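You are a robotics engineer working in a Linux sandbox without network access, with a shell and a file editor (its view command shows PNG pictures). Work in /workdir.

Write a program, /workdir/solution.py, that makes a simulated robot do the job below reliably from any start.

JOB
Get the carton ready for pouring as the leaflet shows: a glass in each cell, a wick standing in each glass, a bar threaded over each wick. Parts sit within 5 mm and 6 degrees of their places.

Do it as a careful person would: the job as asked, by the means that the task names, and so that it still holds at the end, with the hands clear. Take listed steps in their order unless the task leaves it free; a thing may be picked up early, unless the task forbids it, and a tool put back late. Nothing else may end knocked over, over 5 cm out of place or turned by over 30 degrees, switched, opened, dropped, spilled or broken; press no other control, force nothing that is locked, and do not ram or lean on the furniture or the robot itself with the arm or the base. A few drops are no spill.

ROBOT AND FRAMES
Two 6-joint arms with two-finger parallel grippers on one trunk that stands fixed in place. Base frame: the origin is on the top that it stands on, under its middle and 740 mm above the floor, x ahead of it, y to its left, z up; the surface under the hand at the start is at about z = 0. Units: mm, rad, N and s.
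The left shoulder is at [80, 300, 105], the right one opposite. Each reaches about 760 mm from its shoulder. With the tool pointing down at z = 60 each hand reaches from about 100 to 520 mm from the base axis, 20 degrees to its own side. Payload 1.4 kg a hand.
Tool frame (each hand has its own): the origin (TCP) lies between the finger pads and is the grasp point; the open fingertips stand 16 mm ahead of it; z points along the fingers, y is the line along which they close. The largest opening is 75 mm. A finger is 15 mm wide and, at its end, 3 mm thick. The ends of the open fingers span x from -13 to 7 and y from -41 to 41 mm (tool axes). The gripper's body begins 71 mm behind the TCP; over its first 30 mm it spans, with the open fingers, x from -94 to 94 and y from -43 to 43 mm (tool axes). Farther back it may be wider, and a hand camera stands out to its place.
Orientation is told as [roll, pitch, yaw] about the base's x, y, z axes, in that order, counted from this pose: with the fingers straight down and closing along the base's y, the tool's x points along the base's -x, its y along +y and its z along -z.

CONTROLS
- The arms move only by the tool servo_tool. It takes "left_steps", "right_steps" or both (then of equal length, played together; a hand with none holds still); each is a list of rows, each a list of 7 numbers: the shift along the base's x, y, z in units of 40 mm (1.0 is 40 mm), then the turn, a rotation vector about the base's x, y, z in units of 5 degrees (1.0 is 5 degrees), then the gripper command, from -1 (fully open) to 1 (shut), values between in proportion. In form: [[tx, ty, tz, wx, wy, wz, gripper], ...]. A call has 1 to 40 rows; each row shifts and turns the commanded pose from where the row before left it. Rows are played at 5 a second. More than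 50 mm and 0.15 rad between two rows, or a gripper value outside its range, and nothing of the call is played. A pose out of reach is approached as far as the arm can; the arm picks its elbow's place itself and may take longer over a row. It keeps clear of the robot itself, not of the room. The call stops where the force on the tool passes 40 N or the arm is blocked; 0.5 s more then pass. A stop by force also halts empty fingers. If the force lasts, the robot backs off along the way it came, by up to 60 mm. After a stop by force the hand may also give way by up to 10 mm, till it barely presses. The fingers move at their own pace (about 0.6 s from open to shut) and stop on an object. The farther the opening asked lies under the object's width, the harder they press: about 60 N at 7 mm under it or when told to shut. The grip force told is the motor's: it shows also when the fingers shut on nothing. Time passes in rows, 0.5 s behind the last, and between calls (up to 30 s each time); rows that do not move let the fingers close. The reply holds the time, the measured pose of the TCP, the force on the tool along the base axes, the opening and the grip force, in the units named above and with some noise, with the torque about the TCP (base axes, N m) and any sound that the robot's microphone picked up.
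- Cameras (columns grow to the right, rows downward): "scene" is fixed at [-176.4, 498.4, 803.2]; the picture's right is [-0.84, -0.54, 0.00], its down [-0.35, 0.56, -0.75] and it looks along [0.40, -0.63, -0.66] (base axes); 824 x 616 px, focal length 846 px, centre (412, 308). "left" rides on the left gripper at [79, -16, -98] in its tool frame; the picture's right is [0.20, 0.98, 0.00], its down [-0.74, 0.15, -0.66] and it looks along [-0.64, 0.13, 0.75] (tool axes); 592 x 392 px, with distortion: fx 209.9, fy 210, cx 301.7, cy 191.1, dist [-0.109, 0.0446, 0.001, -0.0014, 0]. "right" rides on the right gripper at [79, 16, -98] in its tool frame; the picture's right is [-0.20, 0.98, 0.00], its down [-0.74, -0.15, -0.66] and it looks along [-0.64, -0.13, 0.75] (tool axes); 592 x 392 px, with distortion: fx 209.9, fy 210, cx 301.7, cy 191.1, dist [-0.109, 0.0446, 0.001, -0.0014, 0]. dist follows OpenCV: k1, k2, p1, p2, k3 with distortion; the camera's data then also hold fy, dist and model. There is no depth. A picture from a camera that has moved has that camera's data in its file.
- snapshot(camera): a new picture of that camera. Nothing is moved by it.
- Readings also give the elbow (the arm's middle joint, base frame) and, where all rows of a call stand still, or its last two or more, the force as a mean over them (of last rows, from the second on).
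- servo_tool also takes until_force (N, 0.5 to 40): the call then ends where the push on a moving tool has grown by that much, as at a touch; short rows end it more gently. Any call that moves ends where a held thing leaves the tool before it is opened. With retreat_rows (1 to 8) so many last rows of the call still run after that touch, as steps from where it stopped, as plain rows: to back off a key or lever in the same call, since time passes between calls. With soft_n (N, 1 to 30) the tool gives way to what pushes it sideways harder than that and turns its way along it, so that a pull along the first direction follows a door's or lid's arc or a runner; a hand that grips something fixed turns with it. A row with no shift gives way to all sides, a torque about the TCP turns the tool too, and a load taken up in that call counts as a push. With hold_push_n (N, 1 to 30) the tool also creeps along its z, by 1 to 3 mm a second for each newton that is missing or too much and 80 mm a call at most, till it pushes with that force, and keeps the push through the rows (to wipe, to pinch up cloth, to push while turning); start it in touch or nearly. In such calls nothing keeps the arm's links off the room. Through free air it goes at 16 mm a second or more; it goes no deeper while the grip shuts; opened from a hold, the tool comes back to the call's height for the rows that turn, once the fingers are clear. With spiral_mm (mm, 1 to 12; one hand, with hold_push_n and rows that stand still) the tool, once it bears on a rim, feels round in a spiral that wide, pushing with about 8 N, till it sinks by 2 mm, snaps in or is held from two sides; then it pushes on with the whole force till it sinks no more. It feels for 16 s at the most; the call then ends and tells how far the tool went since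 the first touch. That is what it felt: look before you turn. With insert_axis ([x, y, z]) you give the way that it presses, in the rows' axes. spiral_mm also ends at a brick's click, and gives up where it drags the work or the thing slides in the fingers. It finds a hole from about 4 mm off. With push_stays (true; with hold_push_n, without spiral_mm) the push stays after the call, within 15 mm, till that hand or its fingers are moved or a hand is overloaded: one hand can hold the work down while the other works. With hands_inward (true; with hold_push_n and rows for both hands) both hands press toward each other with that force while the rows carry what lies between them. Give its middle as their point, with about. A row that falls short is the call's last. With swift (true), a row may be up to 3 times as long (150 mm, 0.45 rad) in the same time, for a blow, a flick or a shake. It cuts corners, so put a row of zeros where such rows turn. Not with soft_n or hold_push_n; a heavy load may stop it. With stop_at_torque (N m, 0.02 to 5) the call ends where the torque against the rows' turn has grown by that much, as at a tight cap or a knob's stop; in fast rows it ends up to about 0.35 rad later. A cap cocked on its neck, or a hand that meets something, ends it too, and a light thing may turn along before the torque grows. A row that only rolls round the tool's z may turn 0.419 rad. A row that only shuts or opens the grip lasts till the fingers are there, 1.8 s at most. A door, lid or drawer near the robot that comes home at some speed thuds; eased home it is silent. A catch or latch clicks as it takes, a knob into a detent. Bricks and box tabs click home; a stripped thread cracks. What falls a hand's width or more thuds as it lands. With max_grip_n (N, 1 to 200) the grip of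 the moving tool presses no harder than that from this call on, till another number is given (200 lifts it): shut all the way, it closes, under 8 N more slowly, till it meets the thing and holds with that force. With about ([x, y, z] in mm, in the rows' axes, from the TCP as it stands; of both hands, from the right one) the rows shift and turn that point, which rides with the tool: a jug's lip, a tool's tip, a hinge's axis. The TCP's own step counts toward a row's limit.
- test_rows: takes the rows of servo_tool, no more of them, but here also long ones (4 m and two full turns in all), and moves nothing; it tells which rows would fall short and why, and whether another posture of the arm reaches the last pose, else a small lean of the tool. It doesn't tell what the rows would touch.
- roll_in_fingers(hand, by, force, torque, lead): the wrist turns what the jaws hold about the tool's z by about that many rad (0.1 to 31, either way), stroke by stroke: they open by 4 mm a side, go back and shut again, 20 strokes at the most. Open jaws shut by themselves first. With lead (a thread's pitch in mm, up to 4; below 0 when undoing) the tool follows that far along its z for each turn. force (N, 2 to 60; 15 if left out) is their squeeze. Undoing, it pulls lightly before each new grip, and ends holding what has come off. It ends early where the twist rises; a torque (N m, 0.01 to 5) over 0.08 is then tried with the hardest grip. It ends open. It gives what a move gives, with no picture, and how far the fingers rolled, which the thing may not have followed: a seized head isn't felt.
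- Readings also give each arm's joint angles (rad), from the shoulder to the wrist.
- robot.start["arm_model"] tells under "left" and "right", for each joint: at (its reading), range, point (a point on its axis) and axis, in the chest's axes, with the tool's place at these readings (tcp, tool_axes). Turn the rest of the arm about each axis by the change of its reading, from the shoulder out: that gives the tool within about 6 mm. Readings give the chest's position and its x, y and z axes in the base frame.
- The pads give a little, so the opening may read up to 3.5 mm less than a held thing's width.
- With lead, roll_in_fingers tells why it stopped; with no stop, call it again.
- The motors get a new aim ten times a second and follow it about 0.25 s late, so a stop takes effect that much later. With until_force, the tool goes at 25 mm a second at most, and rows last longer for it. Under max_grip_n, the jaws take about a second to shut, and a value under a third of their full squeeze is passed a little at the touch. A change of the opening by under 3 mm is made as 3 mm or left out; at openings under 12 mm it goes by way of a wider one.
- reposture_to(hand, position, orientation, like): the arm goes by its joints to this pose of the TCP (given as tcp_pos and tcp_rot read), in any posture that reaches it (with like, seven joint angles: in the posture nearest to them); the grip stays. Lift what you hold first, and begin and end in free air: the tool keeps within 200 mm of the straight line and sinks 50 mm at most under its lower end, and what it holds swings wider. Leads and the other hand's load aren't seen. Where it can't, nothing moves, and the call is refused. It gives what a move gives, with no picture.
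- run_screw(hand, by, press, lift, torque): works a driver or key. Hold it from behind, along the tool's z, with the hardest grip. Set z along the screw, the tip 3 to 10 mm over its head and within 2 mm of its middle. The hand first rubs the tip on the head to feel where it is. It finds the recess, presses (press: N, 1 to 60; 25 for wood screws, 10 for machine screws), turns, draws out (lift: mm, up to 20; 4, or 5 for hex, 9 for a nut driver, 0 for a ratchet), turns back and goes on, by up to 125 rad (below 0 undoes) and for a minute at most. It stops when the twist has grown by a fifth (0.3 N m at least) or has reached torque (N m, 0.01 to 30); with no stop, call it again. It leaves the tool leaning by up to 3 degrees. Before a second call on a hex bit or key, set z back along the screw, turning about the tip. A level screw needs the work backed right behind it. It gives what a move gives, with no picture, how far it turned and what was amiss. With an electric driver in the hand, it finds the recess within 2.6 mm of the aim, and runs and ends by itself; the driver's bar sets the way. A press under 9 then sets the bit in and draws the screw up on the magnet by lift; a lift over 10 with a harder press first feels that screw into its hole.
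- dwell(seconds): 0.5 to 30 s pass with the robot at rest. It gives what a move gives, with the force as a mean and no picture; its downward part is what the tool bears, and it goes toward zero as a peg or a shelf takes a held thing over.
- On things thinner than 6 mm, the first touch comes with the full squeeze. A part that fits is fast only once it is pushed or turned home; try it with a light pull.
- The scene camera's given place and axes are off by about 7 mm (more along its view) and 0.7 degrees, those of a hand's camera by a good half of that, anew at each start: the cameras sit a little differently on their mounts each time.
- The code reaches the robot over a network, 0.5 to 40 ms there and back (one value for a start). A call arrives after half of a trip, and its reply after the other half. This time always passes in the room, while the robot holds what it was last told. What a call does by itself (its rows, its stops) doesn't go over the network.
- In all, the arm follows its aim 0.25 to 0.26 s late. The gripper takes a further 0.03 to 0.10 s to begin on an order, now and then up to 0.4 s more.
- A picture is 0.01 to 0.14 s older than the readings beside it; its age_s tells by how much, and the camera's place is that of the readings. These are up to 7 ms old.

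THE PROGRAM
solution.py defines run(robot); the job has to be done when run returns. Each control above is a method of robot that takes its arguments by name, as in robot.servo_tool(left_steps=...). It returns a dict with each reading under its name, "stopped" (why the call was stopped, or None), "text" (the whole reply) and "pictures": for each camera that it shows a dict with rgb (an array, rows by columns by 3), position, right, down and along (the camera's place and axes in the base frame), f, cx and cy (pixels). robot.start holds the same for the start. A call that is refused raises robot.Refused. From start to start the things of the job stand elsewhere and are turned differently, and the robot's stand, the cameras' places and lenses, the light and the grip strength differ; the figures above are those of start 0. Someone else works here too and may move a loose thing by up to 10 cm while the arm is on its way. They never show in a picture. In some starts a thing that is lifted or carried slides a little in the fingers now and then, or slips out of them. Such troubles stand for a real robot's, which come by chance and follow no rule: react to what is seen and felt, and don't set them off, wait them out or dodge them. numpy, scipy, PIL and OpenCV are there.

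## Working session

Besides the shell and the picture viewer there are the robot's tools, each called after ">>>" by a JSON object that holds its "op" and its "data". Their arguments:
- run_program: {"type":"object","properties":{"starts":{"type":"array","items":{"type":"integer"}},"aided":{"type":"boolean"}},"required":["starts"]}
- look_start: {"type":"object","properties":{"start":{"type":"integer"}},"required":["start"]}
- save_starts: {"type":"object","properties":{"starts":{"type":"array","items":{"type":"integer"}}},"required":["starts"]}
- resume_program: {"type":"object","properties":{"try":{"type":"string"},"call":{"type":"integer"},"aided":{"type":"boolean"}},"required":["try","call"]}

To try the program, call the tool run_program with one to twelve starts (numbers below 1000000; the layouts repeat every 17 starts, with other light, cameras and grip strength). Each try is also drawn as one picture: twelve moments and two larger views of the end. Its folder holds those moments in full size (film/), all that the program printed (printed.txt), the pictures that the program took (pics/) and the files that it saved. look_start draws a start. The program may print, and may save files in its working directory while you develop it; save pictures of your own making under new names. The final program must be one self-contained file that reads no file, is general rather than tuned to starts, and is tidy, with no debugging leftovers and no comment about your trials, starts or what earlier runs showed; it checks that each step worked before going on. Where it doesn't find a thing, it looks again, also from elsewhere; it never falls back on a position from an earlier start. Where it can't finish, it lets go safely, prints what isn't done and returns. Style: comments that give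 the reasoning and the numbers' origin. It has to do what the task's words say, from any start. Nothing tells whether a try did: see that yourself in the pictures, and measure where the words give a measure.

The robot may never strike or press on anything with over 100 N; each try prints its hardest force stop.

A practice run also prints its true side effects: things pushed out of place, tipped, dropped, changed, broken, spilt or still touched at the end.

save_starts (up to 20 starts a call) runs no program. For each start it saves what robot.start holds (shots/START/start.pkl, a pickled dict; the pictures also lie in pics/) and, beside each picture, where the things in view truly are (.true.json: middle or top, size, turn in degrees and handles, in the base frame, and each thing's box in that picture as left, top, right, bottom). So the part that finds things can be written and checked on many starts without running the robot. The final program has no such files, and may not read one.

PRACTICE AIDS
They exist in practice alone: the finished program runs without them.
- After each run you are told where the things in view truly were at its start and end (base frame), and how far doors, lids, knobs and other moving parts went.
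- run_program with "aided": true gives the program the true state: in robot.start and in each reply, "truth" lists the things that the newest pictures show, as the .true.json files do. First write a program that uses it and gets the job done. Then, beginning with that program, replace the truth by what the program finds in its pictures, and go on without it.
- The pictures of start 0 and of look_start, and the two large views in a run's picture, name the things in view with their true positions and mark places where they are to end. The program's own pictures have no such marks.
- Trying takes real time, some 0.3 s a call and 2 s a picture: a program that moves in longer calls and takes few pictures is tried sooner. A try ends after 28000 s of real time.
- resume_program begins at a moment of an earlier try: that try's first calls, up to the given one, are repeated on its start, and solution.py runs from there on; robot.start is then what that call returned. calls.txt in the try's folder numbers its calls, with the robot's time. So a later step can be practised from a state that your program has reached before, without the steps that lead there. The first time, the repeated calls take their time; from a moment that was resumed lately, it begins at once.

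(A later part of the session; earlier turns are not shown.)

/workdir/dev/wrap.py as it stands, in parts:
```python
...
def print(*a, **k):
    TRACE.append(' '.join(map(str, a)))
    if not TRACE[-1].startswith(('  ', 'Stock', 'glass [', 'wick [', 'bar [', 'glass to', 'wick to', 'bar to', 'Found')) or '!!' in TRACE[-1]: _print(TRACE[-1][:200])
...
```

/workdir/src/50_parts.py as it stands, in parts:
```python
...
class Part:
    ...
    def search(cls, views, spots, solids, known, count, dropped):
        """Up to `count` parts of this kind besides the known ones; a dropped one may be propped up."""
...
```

```bash
cd /workdir; cat > dev/stat.py <<'EOF'
# stat.py runs...: errors of the tracks by kind, and the moves that were believed
import sys,re,numpy as np
pat=re.compile(r'#(\d+) (\w+) (\w+) ([\d.]+) \(([\d.]+) ([\d.]+)\) at \[(.*?)\] moved \[(.*?)\] tilt (\d+) yaw (\S+) err \[(.*?)\] true tilt (\d+)')
E={}
for run in sys.argv[1:]:
    for l in open('/workdir/runs/'+run+'/trace.txt'):
        m=pat.search(l)
        if not m: continue
        n,k,st,sh,m0,m1,at,mv,ti,ya,er,tt=m.groups(); at,mv,er=(np.array(x.split(),float) for x in (at,mv,er)); lying=int(ti)>35
        e=np.linalg.norm(er); E.setdefault(k+'L'*lying,[]).append(e)
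        if not lying and (st!='ok' or e>2): print(run[4:],n,k,st,sh,m0,m1,'at',at.round(),'mv %.1f err before %.1f after %.1f tilt %s/%s'%(np.linalg.norm(mv),np.linalg.norm(er-mv),e,ti,tt))
for k,e in E.items(): print(k,len(e),np.percentile(e,[50,90,99]).round(1))
EOF
python3 dev/stat.py 017_start{45,50,52,47,38,44} 016_start{20,28,31,33,42}
```

```text
start45 412 wick ok 0.89 0.81 0.00 at [ 0. 93. 69.] mv 0.2 err before 63.2 after 63.1 tilt 0/0
start50 194 glass MOVED 0.83 0.20 0.71 at [102. -49.  63.] mv 3.0 err before 2.7 after 0.5 tilt 3/3
start50 578 bar MOVED 0.95 0.52 0.81 at [ -2.  33. 130.] mv 2.2 err before 3.1 after 1.1 tilt 10/9
start52 49 glass MOVED 0.83 0.02 0.67 at [-13. -96.  78.] mv 14.2 err before 14.9 after 1.9 tilt 4/2
start52 71 glass ok 0.97 0.75 0.79 at [  1. -93.  47.] mv 0.7 err before 2.8 after 2.1 tilt 0/1
start52 89 glass MOVED 0.77 0.08 0.64 at [127. -66.  60.] mv 3.5 err before 4.1 after 3.1 tilt 2/1
start52 92 glass ok 0.90 0.77 0.00 at [ -5. -33.  92.] mv 1.7 err before 4.0 after 2.4 tilt 9/10
start52 94 glass ok 0.87 0.77 0.00 at [ -5. -33.  92.] mv 1.8 err before 4.0 after 2.3 tilt 9/10
start52 97 glass ok 0.84 0.72 0.77 at [ -4. -34.  84.] mv 1.5 err before 4.4 after 2.9 tilt 7/7
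start52 99 glass ok 0.84 0.74 0.77 at [ -4. -34.  84.] mv 1.7 err before 4.3 after 2.7 tilt 7/7
start52 103 glass ok 0.90 0.73 0.77 at [ -0. -30.  48.] mv 1.8 err before 4.3 after 2.6 tilt 0/2
start52 368 wick MOVED 0.92 0.64 0.82 at [ 3. 94. 71.] mv 3.1 err before 0.9 after 3.4 tilt 3/0
start52 371 wick MOVED 0.86 0.59 0.82 at [ 3. 93. 72.] mv 2.2 err before 3.3 after 5.5 tilt 3/2
start52 378 wick ok 0.91 0.83 0.00 at [ 2. 92. 70.] mv 0.4 err before 5.6 after 5.9 tilt 1/4
start52 381 wick ok 0.91 0.82 0.00 at [ 2. 92. 70.] mv 0.4 err before 5.5 after 5.9 tilt 1/4
start52 383 wick ok 0.91 0.80 0.00 at [ 2. 92. 70.] mv 0.4 err before 5.5 after 5.9 tilt 1/4
start52 388 wick ok 0.87 0.75 0.83 at [ 1. 92. 71.] mv 0.5 err before 5.8 after 6.2 tilt 1/4
start52 391 wick MOVED 0.90 0.72 0.82 at [ 2. 93. 70.] mv 1.3 err before 5.9 after 7.1 tilt 2/4
start52 393 wick ok 0.86 0.73 0.81 at [ 2. 93. 70.] mv 0.2 err before 7.1 after 7.3 tilt 2/4
start52 396 wick ok 0.82 0.73 0.81 at [ 1. 92. 72.] mv 0.1 err before 7.3 after 7.2 tilt 1/6
start52 399 wick ok 0.91 0.82 0.00 at [ 1. 92. 70.] mv 0.6 err before 7.4 after 7.1 tilt 1/6
start52 402 wick MOVED 0.94 0.69 0.89 at [-3. 89. 68.] mv 5.0 err before 10.7 after 5.8 tilt 6/0
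start52 408 wick MOVED 1.00 0.24 0.94 at [-7. 85. 68.] mv 5.7 err before 5.8 after 1.8 tilt 0/0
start52 411 wick ok 1.00 0.93 0.00 at [-7. 85. 68.] mv 0.4 err before 1.8 after 2.2 tilt 0/0
start52 414 wick ok 0.62 0.58 0.58 at [-7. 85. 68.] mv 0.0 err before 2.1 after 2.1 tilt 0/0
start52 430 wick ok 1.00 0.93 0.00 at [ 1. 92. 70.] mv 0.3 err before 2.5 after 2.6 tilt 1/1
start52 544 bar MOVED 0.98 0.57 0.87 at [  0.  31. 128.] mv 2.8 err before 4.2 after 1.9 tilt 9/9
start52 570 wick MOVED 1.00 0.58 0.92 at [ 1. 31. 69.] mv 1.4 err before 1.2 after 0.5 tilt 1/1
start47 144 glass LOST 0.00 0.00 0.00 at [101. 137.  43.] mv 0.0 err before 101.9 after 101.9 tilt 0/83
start47 206 glass ok 0.77 0.86 0.00 at [-109.   95.   63.] mv 0.3 err before 2.8 after 2.7 tilt 2/5
start47 208 glass ok 0.77 0.85 0.00 at [-109.   95.   63.] mv 0.3 err before 2.5 after 2.5 tilt 2/5
start47 212 glass ok 0.80 0.84 0.00 at [-108.   91.   61.] mv 0.4 err before 2.1 after 2.1 tilt 2/5
start47 232 glass MOVED 0.60 0.51 0.63 at [-104.   89.   43.] mv 1.6 err before 1.4 after 0.5 tilt 1/0
start47 236 glass MOVED 0.98 0.32 0.64 at [-104.   89.   42.] mv 0.7 err before 0.5 after 0.8 tilt 1/0
start44 210 glass MOVED 0.96 0.70 0.80 at [ 1. 31. 46.] mv 0.5 err before 0.6 after 0.2 tilt 1/0
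start20 57 glass MOVED 0.97 0.74 0.85 at [ -5. -31.  85.] mv 1.7 err before 0.6 after 1.7 tilt 8/8
start20 59 glass ok 0.93 0.76 0.00 at [ -5. -31.  85.] mv 0.4 err before 1.7 after 2.1 tilt 8/8
start20 369 bar MOVED 0.75 0.51 0.66 at [ -2. -94. 132.] mv 1.9 err before 2.4 after 0.7 tilt 12/11
start20 478 bar MOVED 0.80 0.52 0.71 at [-0. 32. 79.] mv 2.0 err before 2.2 after 0.5 tilt 1/1
start20 541 wick ok 0.73 0.64 0.69 at [ -2. -93.  69.] mv 0.5 err before 62.0 after 62.1 tilt 0/0
start28 291 glass MOVED 0.85 0.57 0.74 at [-104.  237.   67.] mv 2.5 err before 2.9 after 1.2 tilt 0/1
start28 559 wick MOVED 0.94 0.75 0.86 at [  2. -32.  70.] mv 2.6 err before 0.3 after 2.3 tilt 3/0
start28 702 wick MOVED 0.78 0.26 0.66 at [  0. -32.  68.] mv 2.6 err before 2.3 after 0.8 tilt 0/0
start31 175 glass LOST 0.00 0.00 0.00 at [ 1. 31. 47.] mv 0.0 err before 1.6 after 1.6 tilt 2/0
start31 175 glass LOST 0.00 0.00 0.00 at [ 1. 31. 47.] mv 0.0 err before 1.6 after 1.6 tilt 2/0
start31 178 glass LOST 0.00 0.00 0.00 at [ 1. 31. 47.] mv 0.0 err before 1.6 after 1.6 tilt 2/0
start31 178 glass LOST 0.00 0.00 0.00 at [ 1. 31. 47.] mv 0.0 err before 1.6 after 1.6 tilt 2/0
start31 180 glass LOST 0.00 0.00 0.00 at [ 1. 31. 47.] mv 0.0 err before 1.6 after 1.6 tilt 2/0
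start31 180 glass LOST 0.00 0.00 0.00 at [ 1. 31. 47.] mv 0.0 err before 1.6 after 1.6 tilt 2/0
start31 188 glass LOST 0.00 0.00 0.00 at [-0. 33. 58.] mv 0.0 err before 1.2 after 1.2 tilt 3/1
start31 188 glass LOST 0.00 0.00 0.00 at [-0. 33. 58.] mv 0.0 err before 1.2 after 1.2 tilt 3/1
start31 190 glass LOST 0.00 0.00 0.00 at [-0. 33. 58.] mv 0.0 err before 1.2 after 1.2 tilt 3/1
start31 190 glass LOST 0.00 0.00 0.00 at [-0. 33. 58.] mv 0.0 err before 1.2 after 1.2 tilt 3/1
start31 194 glass LOST 0.15 0.00 0.22 at [-0. 32. 70.] mv 0.0 err before 1.2 after 1.2 tilt 4/3
start31 194 glass LOST 0.25 0.00 0.43 at [-0. 32. 70.] mv 0.0 err before 1.2 after 1.2 tilt 4/3
start31 196 glass LOST 0.15 0.00 0.23 at [-0. 32. 70.] mv 0.0 err before 1.2 after 1.2 tilt 4/3
start31 196 glass LOST 0.25 0.00 0.51 at [-0. 32. 70.] mv 0.0 err before 1.2 after 1.2 tilt 4/3
start31 210 glass MOVED 0.67 0.68 0.82 at [-107.  211.   67.] mv 2.1 err before 4.2 after 2.3 tilt 4/5
start31 231 glass ok 0.73 0.81 0.00 at [-105.  210.   46.] mv 0.9 err before 1.5 after 2.3 tilt 1/2
start31 234 glass ok 0.73 0.82 0.00 at [-105.  211.   43.] mv 1.1 err before 1.3 after 2.4 tilt 0/1
start31 237 glass MOVED 0.67 0.57 0.67 at [-104.  208.   42.] mv 3.2 err before 2.9 after 0.8 tilt 3/0
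start31 253 glass MOVED 0.88 0.08 0.69 at [-10.  25.  98.] mv 8.0 err before 5.6 after 3.2 tilt 8/8
start31 256 glass ok 0.89 0.67 0.70 at [-10.  25.  98.] mv 0.2 err before 2.8 after 2.9 tilt 8/8
start31 258 glass ok 0.85 0.66 0.70 at [-10.  25.  98.] mv 0.4 err before 2.8 after 3.1 tilt 8/8
start31 261 glass ok 0.88 0.62 0.63 at [-10.  26.  91.] mv 0.2 err before 2.4 after 2.6 tilt 6/7
start31 264 glass ok 0.71 0.62 0.67 at [103.  -0.  70.] mv 0.1 err before 3.2 after 3.1 tilt 4/6
start31 266 glass ok 0.71 0.64 0.68 at [103.  -0.  70.] mv 0.5 err before 3.1 after 2.6 tilt 4/5
start31 269 glass ok 0.78 0.67 0.73 at [102.   0.  61.] mv 0.4 err before 3.5 after 3.1 tilt 3/4
start31 271 glass ok 0.78 0.66 0.71 at [102.   0.  62.] mv 0.4 err before 3.5 after 3.1 tilt 3/4
start31 363 wick ok 0.89 0.78 0.00 at [  1. -30.  72.] mv 0.6 err before 2.4 after 2.4 tilt 2/1
start31 366 wick ok 0.93 0.79 0.00 at [ -0. -30.  71.] mv 0.4 err before 2.4 after 2.4 tilt 1/1
start31 369 wick ok 0.93 0.81 0.00 at [ -0. -31.  71.] mv 0.4 err before 2.3 after 2.2 tilt 1/1
start31 371 wick ok 0.93 0.81 0.00 at [ -0. -31.  71.] mv 0.4 err before 2.3 after 2.2 tilt 1/1
start31 374 wick ok 0.89 0.78 0.00 at [ -0. -30.  71.] mv 0.4 err before 2.4 after 2.3 tilt 1/1
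start31 376 wick ok 0.93 0.80 0.00 at [ -0. -30.  71.] mv 0.4 err before 2.4 after 2.3 tilt 1/1
start31 379 wick ok 0.93 0.80 0.00 at [ -0. -30.  71.] mv 0.4 err before 2.2 after 2.3 tilt 1/1
start31 517 bar MOVED 0.73 0.41 0.68 at [  0. -93. 131.] mv 2.1 err before 2.5 after 0.9 tilt 15/14
start31 542 wick MOVED 0.94 0.60 0.77 at [ -0. -95.  69.] mv 1.5 err before 0.3 after 1.8 tilt 2/0
start31 685 wick MOVED 1.00 0.74 0.91 at [-1. 33. 69.] mv 1.2 err before 0.9 after 0.3 tilt 1/0
start42 152 glass LOST 0.00 0.00 0.05 at [ 69. 364.  43.] mv 0.0 err before 77.9 after 77.9 tilt 0/84
start42 181 glass MOVED 0.80 0.69 0.85 at [-6. 35. 88.] mv 2.7 err before 2.6 after 0.9 tilt 4/2
start42 201 glass LOST 0.60 0.40 0.53 at [-2. 32. 46.] mv 0.0 err before 1.3 after 1.3 tilt 0/1
start42 201 glass LOST 0.60 0.40 0.55 at [-2. 32. 46.] mv 0.0 err before 1.3 after 1.3 tilt 0/1
start42 204 glass LOST 0.60 0.42 0.53 at [-2. 32. 46.] mv 0.0 err before 1.5 after 1.5 tilt 0/1
start42 204 glass LOST 0.60 0.42 0.55 at [-2. 32. 46.] mv 0.0 err before 1.5 after 1.5 tilt 0/1
start42 206 glass LOST 0.60 0.40 0.54 at [-2. 32. 46.] mv 0.0 err before 1.6 after 1.6 tilt 0/1
start42 206 glass LOST 0.60 0.40 0.55 at [-2. 32. 46.] mv 0.0 err before 1.6 after 1.6 tilt 0/1
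start42 214 glass LOST 0.40 0.09 0.40 at [-1. 31. 60.] mv 0.0 err before 2.3 after 2.3 tilt 1/1
start42 214 glass MOVED 0.59 0.09 0.51 at [-6. 21. 52.] mv 13.3 err before 2.3 after 15.3 tilt 26/1
start42 216 glass ok 0.58 0.51 0.56 at [-6. 21. 53.] mv 0.7 err before 15.0 after 14.6 tilt 27/1
start42 226 glass MOVED 0.41 0.11 0.30 at [ 11.  52. 100.] mv 13.7 err before 16.1 after 8.1 tilt 11/33
start42 235 glass MOVED 0.73 0.60 0.78 at [-1. 37. 81.] mv 3.8 err before 5.4 after 1.6 tilt 5/7
start42 247 glass MOVED 0.77 0.72 0.86 at [-75. 218.  66.] mv 3.4 err before 1.4 after 2.2 tilt 1/2
start42 250 glass ok 0.74 0.85 0.00 at [-76. 216.  65.] mv 0.2 err before 2.3 after 2.4 tilt 1/2
start42 261 glass ok 0.76 0.90 0.00 at [-106.  212.   61.] mv 0.2 err before 2.5 after 2.4 tilt 3/5
start42 263 glass ok 0.76 0.90 0.00 at [-106.  212.   61.] mv 0.2 err before 2.4 after 2.3 tilt 3/5
start42 272 glass MOVED 0.80 0.74 0.97 at [-105.  212.   40.] mv 2.7 err before 3.3 after 5.0 tilt 4/2
start42 279 glass ok 0.80 0.92 0.00 at [-105.  208.   48.] mv 0.4 err before 2.5 after 2.3 tilt 1/3
start42 287 glass ok 0.80 0.94 0.00 at [-106.  209.   46.] mv 0.3 err before 2.8 after 2.6 tilt 0/2
start42 290 glass ok 0.80 0.97 0.00 at [-106.  210.   42.] mv 0.2 err before 2.9 after 2.9 tilt 1/2
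start42 293 glass MOVED 0.67 0.44 0.68 at [-104.  206.   42.] mv 3.9 err before 3.3 after 0.9 tilt 2/0
start42 529 wick MOVED 0.78 0.64 0.76 at [  2. -93.  70.] mv 2.7 err before 0.1 after 2.7 tilt 3/0
start42 651 wick MOVED 0.75 0.35 0.66 at [ -1. -94.  69.] mv 2.8 err before 2.7 after 1.6 tilt 2/0
glass 767 [0.6 1.6 3.1]
glassL 125 [ 1.9  8.5 11.2]
wick 690 [0.5 0.9 5.9]
bar 612 [0.5 0.9 1.4]
```

```bash
cd /workdir && wc -l src/*.py && cat src/10_base.py src/20_view.py
```

```text
   153 src/10_base.py
   249 src/20_view.py
   103 src/30_board.py
   479 src/40_arm.py
   404 src/50_parts.py
   211 src/60_room.py
   394 src/70_job.py
  1993 total
"""Gets the carton ready for pouring: four glasses, then four wicks, then four bars.

The arms read several millimetres and degrees off, while a bar's hole clears its wick by only
2 mm.  So the hand cameras do the measuring: every picture is located against the edges of the
work board and the carton, and these fixes keep an error model of each arm up to date.  Each part
is then measured where it lies, once more in the fingers, and again where it was put.

Lengths are in mm and angles in rad.  Places are told in the board's frame: the origin is on the
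table under the board's middle, x points to the leaflet, y away from the rack of bars, z up.
"""

import contextlib
import itertools

import cv2
import numpy as np
from scipy.spatial.transform import Rotation

# ------------------------------------------------------------------------------------------------
# Geometry.  A frame is a 4 x 4 matrix; a step is a shift and a rotation vector in outer axes.
# All helpers also take stacks of them.
# ------------------------------------------------------------------------------------------------

X, Y, Z = np.eye(3)


class Trouble(Exception):
    """A step did not work out; the text tells why."""


def turn(vector):
    vector = np.asarray(vector, float)
    return Rotation.from_rotvec(vector.reshape(-1, 3)).as_matrix().reshape(vector.shape + (3,))


def turn_vector(matrix):
    return Rotation.from_matrix(matrix.reshape(-1, 3, 3)).as_rotvec().reshape(matrix.shape[:-1])


def frame_of(rotation=np.eye(3), place=(0, 0, 0)):
    rotation, place = np.asarray(rotation, float), np.asarray(place, float)
    frame = np.zeros(np.broadcast_shapes(rotation.shape[:-2], place.shape[:-1]) + (4, 4))
    frame[..., :3, :3], frame[..., :3, 3], frame[..., 3, 3] = rotation, place, 1
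    return frame


def axes_frame(axes, place):
    """The frame with these three rounded axes, made square again."""
    return frame_of(turn(turn_vector(np.array(axes, float).T)), place)


def spun(angle, place=(0, 0, 0)):
    return frame_of(turn(np.multiply.outer(angle, Z)), place)


def shifted(frame, shift):
    return frame_of(frame[..., :3, :3], frame[..., :3, 3] + shift)


def stepped(frame, step):
    return frame_of(turn(step[..., 3:]) @ frame[..., :3, :3], frame[..., :3, 3] + step[..., :3])


def step_between(start, end):
    spin = turn_vector(end[..., :3, :3] @ np.swapaxes(start[..., :3, :3], -1, -2))
    return np.concatenate([end[..., :3, 3] - start[..., :3, 3], spin], -1)


def carried(frame, points):
    """Points given in a frame, told in the outer one."""
    return points @ np.swapaxes(frame[..., :3, :3], -1, -2) + frame[..., None, :3, 3]


def inverse(frame):
    return np.linalg.inv(frame)


def length(vectors):
    return np.linalg.norm(vectors, axis=-1)


def unit(vectors):
    return vectors / (length(vectors)[..., None] + 1e-12)


def grid(*ranges):
    return np.stack(np.meshgrid(*ranges, indexing="ij"), -1).reshape(-1, len(ranges)).astype(float)


def ring(radius, z, count):
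    angle = np.arange(count) * 2 * np.pi / count
    return np.stack([radius * np.cos(angle), radius * np.sin(angle), z + 0 * angle], -1)


def tilt_of(frame):
    return np.arccos(np.clip(frame[..., 2, 2], -1, 1))


def heading_of(frame):
    return np.arctan2(frame[..., 1, 0], frame[..., 0, 0])


class Solid:
    """A box with these half sizes, or a cone (half height, lower and upper radius) along z.

    A cone with a wall thickness is a tube.
    """

    def __init__(self, frame, size, cone=False, wall=np.inf):
        self.frame, self.size, self.cone, self.wall = frame, np.array(size, float), cone, wall

    @classmethod
    def between(cls, low, high):
        return cls(frame_of(place=np.add(low, high) / 2), np.subtract(high, low) / 2)

    @property
    def corners(self):
        if self.cone:
            half, lower, upper = self.size
            return carried(self.frame, np.concatenate([ring(lower, -half, 12), ring(upper, half, 12)]))
        return carried(self.frame, grid(*np.outer(self.size, [-1, 1])))

    def distance(self, points):
        local = (points - self.frame[:3, 3]) @ self.frame[:3, :3]
        if self.cone:
            half, lower, upper = self.size
            outside = np.hypot(local[..., 0], local[..., 1]) - np.interp(local[..., 2], [-half, half], [lower, upper])
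            beyond = np.stack([np.maximum(outside, -outside - self.wall), np.abs(local[..., 2]) - half], -1)
        else:
            beyond = np.abs(local) - self.size
        return length(np.maximum(beyond, 0)) + np.minimum(beyond.max(-1), 0)

    def hides(self, eye, points):
        """Which of the points lie behind this solid (a cone counts as a cylinder)."""
        start = (eye - self.frame[:3, 3]) @ self.frame[:3, :3]
        ray = (points - eye) @ self.frame[:3, :3] + 1e-9
        if self.cone:
            half, radius = self.size[0], self.size[1:].max()
            flat = (ray[..., :2] ** 2).sum(-1)
            middle = -(ray[..., :2] @ start[:2]) / flat
            spread = np.sqrt(np.maximum(middle ** 2 - (start[:2] @ start[:2] - radius ** 2) / flat, 0))
            one = np.stack([middle - spread, (-half - start[2]) / ray[..., 2]], -1)
            other = np.stack([middle + spread, (half - start[2]) / ray[..., 2]], -1)
        else:
            one, other = (-self.size - start) / ray, (self.size - start) / ray
        enters, leaves = np.minimum(one, other).max(-1), np.maximum(one, other).min(-1)
        hidden = (enters < leaves) & (enters < 0.997) & (leaves > 0)
        if np.isfinite(self.wall):
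            # One can look into a tube by its end.
            hidden &= (one[..., 0] > enters - 1e-9) | (other[..., 0] < np.minimum(leaves + 1e-9, 1))
        return hidden


# ------------------------------------------------------------------------------------------------
# Pictures, and fitting known outlines to them
# ------------------------------------------------------------------------------------------------

class Edges:
    """Points on edges, with the edge's direction and the side on which the channel is higher.

    In the channel "colour" any change counts.  With ridge, the points lie on a thin line that is
    higher than both of its sides.  A soft edge is known only to so many mm.
    """

    def __init__(self, points, along, high, channel="warm", ridge=False, soft=0):
        self.points = np.asarray(points, float)
        self.along = np.broadcast_to(along, self.points.shape)
        self.high = np.broadcast_to(high, self.points.shape)
        self.kind = self.channel, self.ridge, self.soft = channel, ridge, soft

    @classmethod
    def line(cls, start, end, high, spacing, trim=2.5, **kind):
        start, end = np.array(start, float), np.array(end, float)
        span = length(end - start)
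        places = np.linspace(trim, span - trim, max(2, int(span / spacing)))
        return cls(start + np.outer(places, unit(end - start)), unit(end - start), high, **kind)

    @classmethod
    def loop(cls, corners, inward, spacing, **kind):
        """A level polygon, given anticlockwise; inward is 1 if its inside is higher, else -1."""
        corners = np.array(corners, float)
        return cls.join([cls.line(a, b, inward * np.cross(Z, unit(b - a)), spacing, **kind)
                         for a, b in zip(corners, np.roll(corners, -1, 0))])

    @classmethod
    def join(cls, parts):
        return cls(*(np.concatenate([getattr(part, name) for part in parts])
                     for name in ("points", "along", "high")), *parts[0].kind)

    def placed(self, frame):
        rotation = frame[:3, :3].T
        return Edges(carried(frame, self.points), self.along @ rotation, self.high @ rotation, *self.kind)

    def only(self, keep):
        return Edges(self.points[keep], self.along[keep], self.high[keep], *self.kind)


def rectangle(x0, x1, y0, y1, z):
    return [(x0, y0, z), (x1, y0, z), (x1, y1, z), (x0, y1, z)]


class View:
    """One picture with its camera's frame; `covered` marks the pixels of the camera's own hand."""

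    def __init__(self, picture, frame):
        self.rgb = np.asarray(picture["rgb"])
        self.focal = np.array([picture["f"], picture.get("fy", picture["f"])])
        self.centre = np.array([picture["cx"], picture["cy"]])
        self.distortion = np.asarray(picture.get("dist", np.zeros(5)), float)
        self.frame = frame
        self.covered = np.zeros(self.rgb.shape[:2], np.uint8)
        self.channels = {}

    @property
    def eye(self):
        return self.frame[:3, 3]

    def pixels(self, local):
        """Where points given in the camera's own axes appear; those behind it land far outside."""
        depth = np.maximum(local[..., 2], 1e-3)
        x, y = np.clip(local[..., 0] / depth, -4, 4), np.clip(local[..., 1] / depth, -4, 4)
        x = np.where(local[..., 2] < 10, 4, x)
        k1, k2, p1, p2, k3 = self.distortion
        r2 = x * x + y * y
        gain = 1 + r2 * (k1 + r2 * (k2 + r2 * k3))
        bent = [x * gain + 2 * p1 * x * y + p2 * (r2 + 2 * x * x),
                y * gain + p1 * (r2 + 2 * y * y) + 2 * p2 * x * y]
        return np.stack(bent, -1) * self.focal + self.centre

    def detail(self, points):
        """Pixels per mm at these points."""
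        return self.focal[0] / length(points - self.eye)

    def project(self, points):
        return self.pixels((points - self.eye) @ self.frame[:3, :3])

    def sample(self, image, pixels):
        """Bilinear samples of an image, or of the channel with that name."""
        image = self.channels[image] if isinstance(image, str) else image
        count = pixels.size // 2
        # cv2.remap wants a map of under 32767 columns and rows.
        flat = np.zeros((count // 1024 + 1, 1024, 2), np.float32)
        flat.reshape(-1, 2)[:count] = pixels.reshape(-1, 2)
        values = cv2.remap(image, flat, None, cv2.INTER_LINEAR, borderMode=cv2.BORDER_REPLICATE)
        return values.reshape((-1,) + image.shape[2:])[:count].reshape(pixels.shape[:-1] + image.shape[2:])

    def shows(self, pixels, margin=3):
        height, width = self.covered.shape
        inside = ((pixels >= margin) & (pixels <= [width - 1 - margin, height - 1 - margin])).all(-1)
        return inside & (self.sample(self.covered, pixels) == 0)

    def cover(self, points, margin):
        """Marks the convex outline of these points, widened by so many pixels, as hidden."""
        pixels = np.clip(self.project(points), -2000, 2000)
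        outline = cv2.convexHull(np.round(pixels).astype(np.int32))
        cv2.fillConvexPoly(self.covered, outline, 1)
        if margin:
            cv2.polylines(self.covered, [outline], True, 1, 2 * margin)

    def balance(self, grey):
        """Makes the channels, with colours told as multiples of the board's dark grey.

        That takes out exposure and colour cast.  Edges are sought in linear light (gamma 2.2),
        in which the lens's blur does not shift them.
        """
        self.grey = grey
        red, green, blue = np.moveaxis(self.rgb / np.asarray(grey, np.float32), -1, 0).astype(np.float32)
        total = red + green + blue + 0.3
        wood, teal = (cv2.GaussianBlur(1.5 * excess / total, (0, 0), 0.8) for excess in (red - blue, green - red))

        # Highlights streak a glass; closing the gaps leaves only its outline.
        body = cv2.morphologyEx(teal, cv2.MORPH_CLOSE, cv2.getStructuringElement(cv2.MORPH_ELLIPSE, (7, 7)))

        def thin(image, size):
            return cv2.morphologyEx(image, cv2.MORPH_TOPHAT, np.ones((size, size), np.uint8))

        def likeness(image, low, high, blur):
            return cv2.GaussianBlur(np.clip((image - low) / (high - low), 0, 1), (0, 0), blur)

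        self.channels = {
            "warm": (red ** 2.2 - blue ** 2.2) / 2.2,
            "light": ((red + green + blue) / 3) ** 2.2 / 2.2,
            "colour": np.dstack([red, green, blue]) ** 2.2 / 2.2,
            "grey": (red + green + blue) / 3,
            "blue": blue,
            "pale": blue ** 2.2 / 2.2,
            "wood": wood,
            "teal": 4 * np.clip(body, -0.02, 0.07),
            # From 0 to 1, how much a pixel looks like each thing.  Glass reads 0.1 to 0.2 in teal and
            # its rim 0.3 to 0.8 over its sides in blue; a wick reads 1 over its sides; a bar reads 2
            # to 2.5 in green, the table 1.5; paper reads 2.5 in blue.
            "glass": likeness(body, 0.02, 0.08, 1),
            "rim": likeness(thin(blue, 5), 0.12, 0.4, 1) * likeness(teal, -0.04, 0.02, 1),
            "wick": likeness(cv2.dilate(thin(np.minimum(red, 2 * blue - red), 9), None), 0.3, 0.7, 0.7),
            "bar": likeness(np.minimum(green, 12 * wood), 1.4, 2, 1),
            "paper": likeness(blue, 1.4, 2, 1),
        }

    def measure(self, edges, reach, solids=()):
        """Seeks each visible edge point up to `reach` pixels to either side.

        Returns the points, how many pixels the edge moves per mm that they move, how many pixels
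        off it was found, a weight from 0 (no edge there) to 1, and whether it is soft.  For a
        soft edge a "pixel" is as wide as its doubt.
        """
        pixels = self.project(edges.points)
        seen = self.shows(pixels, 4)
        for solid in solids:
            # Teal does not stand out against another glass, so that spoils an edge from behind, too.
            depth = 6 if edges.channel == "teal" and solid.cone else 1
            seen &= ~solid.hides(self.eye, self.eye + depth * (edges.points - self.eye))
        edges, pixels = edges.only(seen), pixels[seen]
        slope = (self.project(edges.points[:, None] + 0.1 * np.eye(3)) - pixels[:, None]) / 0.1
        along = unit(np.einsum("ni,nij->nj", edges.along, slope))
        across = along[:, ::-1] * [-1, 1]
        across *= np.where(np.einsum("ni,nij,nj->n", edges.high, slope, across) < 0, -1, 1)[:, None]
        slope = np.einsum("nij,nj->ni", slope, across)
        coarse = np.hypot(1, edges.soft * length(slope))[:, None]
        offsets = np.arange(-reach - 2, reach + 2.01, 0.5)
        spots = (pixels[:, None, None] + offsets[:, None, None] * (coarse * across)[:, None, None]
                 + np.array([-1.2, 0, 1.2])[:, None] * along[:, None, None])
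        profile = self.sample(edges.channel, spots).mean(2)
        if edges.ridge:
            # The bright side of a mere step must not pass for a ridge.
            left, right = profile[:, :-8], profile[:, 8:]
            response = profile[:, 4:-4] - (left + right) / 2 - 0.4 * np.abs(left - right)
        else:
            response = profile[:, 6:-2] - profile[:, 2:-6]
        rising = np.ones(response.shape[:2])
        if response.ndim == 3:
            rising, response = np.sign(response.sum(2)), length(response) / np.sqrt(3)
        offsets = offsets[4:-4]
        best = np.argmax(response * (1 - 0.3 * (offsets / reach) ** 2), 1)
        inner = np.clip(best, 1, len(offsets) - 2)
        before, peak, after = (response[np.arange(len(best)), inner + k] for k in (-1, 0, 1))
        vertex = 0.5 * (before - after) / np.minimum(before - 2 * peak + after, -1e-6)
        # A bright side blooms by about 0.2 px.  The grain makes steps of up to 0.06.
        found = offsets[inner] + 0.5 * np.clip(vertex, -1, 1) + (0 if edges.ridge else 0.2 * rising[np.arange(len(best)), best])
        weight = np.clip((peak - 0.06) / 0.2, 0, 1) * (best == inner)
        return edges.points, slope / coarse, found, weight, np.full(len(found), edges.soft > 0)


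# Neighbouring edge points err alike (bevels, shading), so each counts as 0.6 px off, about three
# times their scatter.
EDGE_ERROR = 0.6


class Fit:
    """The frame that brings outlines and pictures together, kept near an expected frame.

    `observe(frame, reach)` gives a list of View.measure results; `spread` is the covariance of
    the step from the expected frame.  With camera, the frame is the viewer's and the edges stand
    still.  `share` is the part of the visible outline that was found in its place.
    """

    def __init__(self, observe, expected, spread, reaches, start=None, camera=False):
        self.frame = expected if start is None else start
        prior = np.linalg.inv(spread)
        for reach in reaches:
            points, slope, found, strength, soft = map(np.concatenate, zip(*observe(self.frame, reach)))
            effect = np.hstack([slope, np.cross(points - self.frame[:3, 3], slope)]) * (-1 if camera else 1)
            pull = prior @ step_between(self.frame, expected)
            step = np.zeros(6)
            for scale in np.maximum(reach / np.array([1, 1.7, 3, 5]), 0.6):
                weight = strength / (1 + ((found - effect @ step) / scale) ** 2) ** 2 / EDGE_ERROR ** 2
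                self.information = effect.T @ (weight[:, None] * effect)
                step = np.linalg.solve(self.information + prior, effect.T @ (weight * found) + pull)
            self.frame = stepped(self.frame, step)
        rest = found - effect @ step
        there = (np.abs(rest) < 1) & (strength > 0.2)
        self.count = there.sum()
        self.share = max(there[~soft].sum() / max((~soft).sum(), 10), 0.8 * there[soft].sum() / max(soft.sum(), 16))
        self.merit = np.sum(np.minimum(2 * strength, 1) / (1 + (rest / 0.7) ** 2)) / max(len(rest), 10)
        self.spread = np.linalg.inv(self.information + prior)
        # What the pictures say by themselves; the weak extra term keeps unseen directions still.
        self.scatter = np.linalg.inv(self.information + np.diag([1e-3] * 3 + [10] * 3))
        self.unbiased = stepped(self.frame, self.scatter @ effect.T @ (weight * rest))


def spread_of(shift, spin, rotation=np.eye(3), lever=np.zeros(3)):
    """The covariance of a step with these standard deviations along and about the given axes.

    The lever leads from the point about which it turns to the frame that makes the step.
    """
    effect = np.kron(np.eye(2), rotation)
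    effect[:3, 3:] = np.cross(rotation.T, lever).T
    deviations = np.concatenate([np.broadcast_to(shift, 3), np.broadcast_to(spin, 3)])
    return effect @ np.diag(deviations ** 2.0) @ effect.T


def climb(score, spread, rounds=6, count=300):
    """The step that scores best, by drawing steps and narrowing in on the best tenth of them."""
    chance = np.random.default_rng(0)
    prior, middle = np.linalg.inv(spread), np.zeros(len(spread))
    for _ in range(rounds):
        steps = chance.multivariate_normal(middle, spread, count, method="cholesky")
        merit = score(steps) - 0.5 * np.einsum("ni,ij,nj->n", steps, prior, steps)
        best = steps[np.argsort(-merit)[:count // 10]]
        middle, spread = best.mean(0), np.cov(best.T) + 0.15 * spread
    return middle
```

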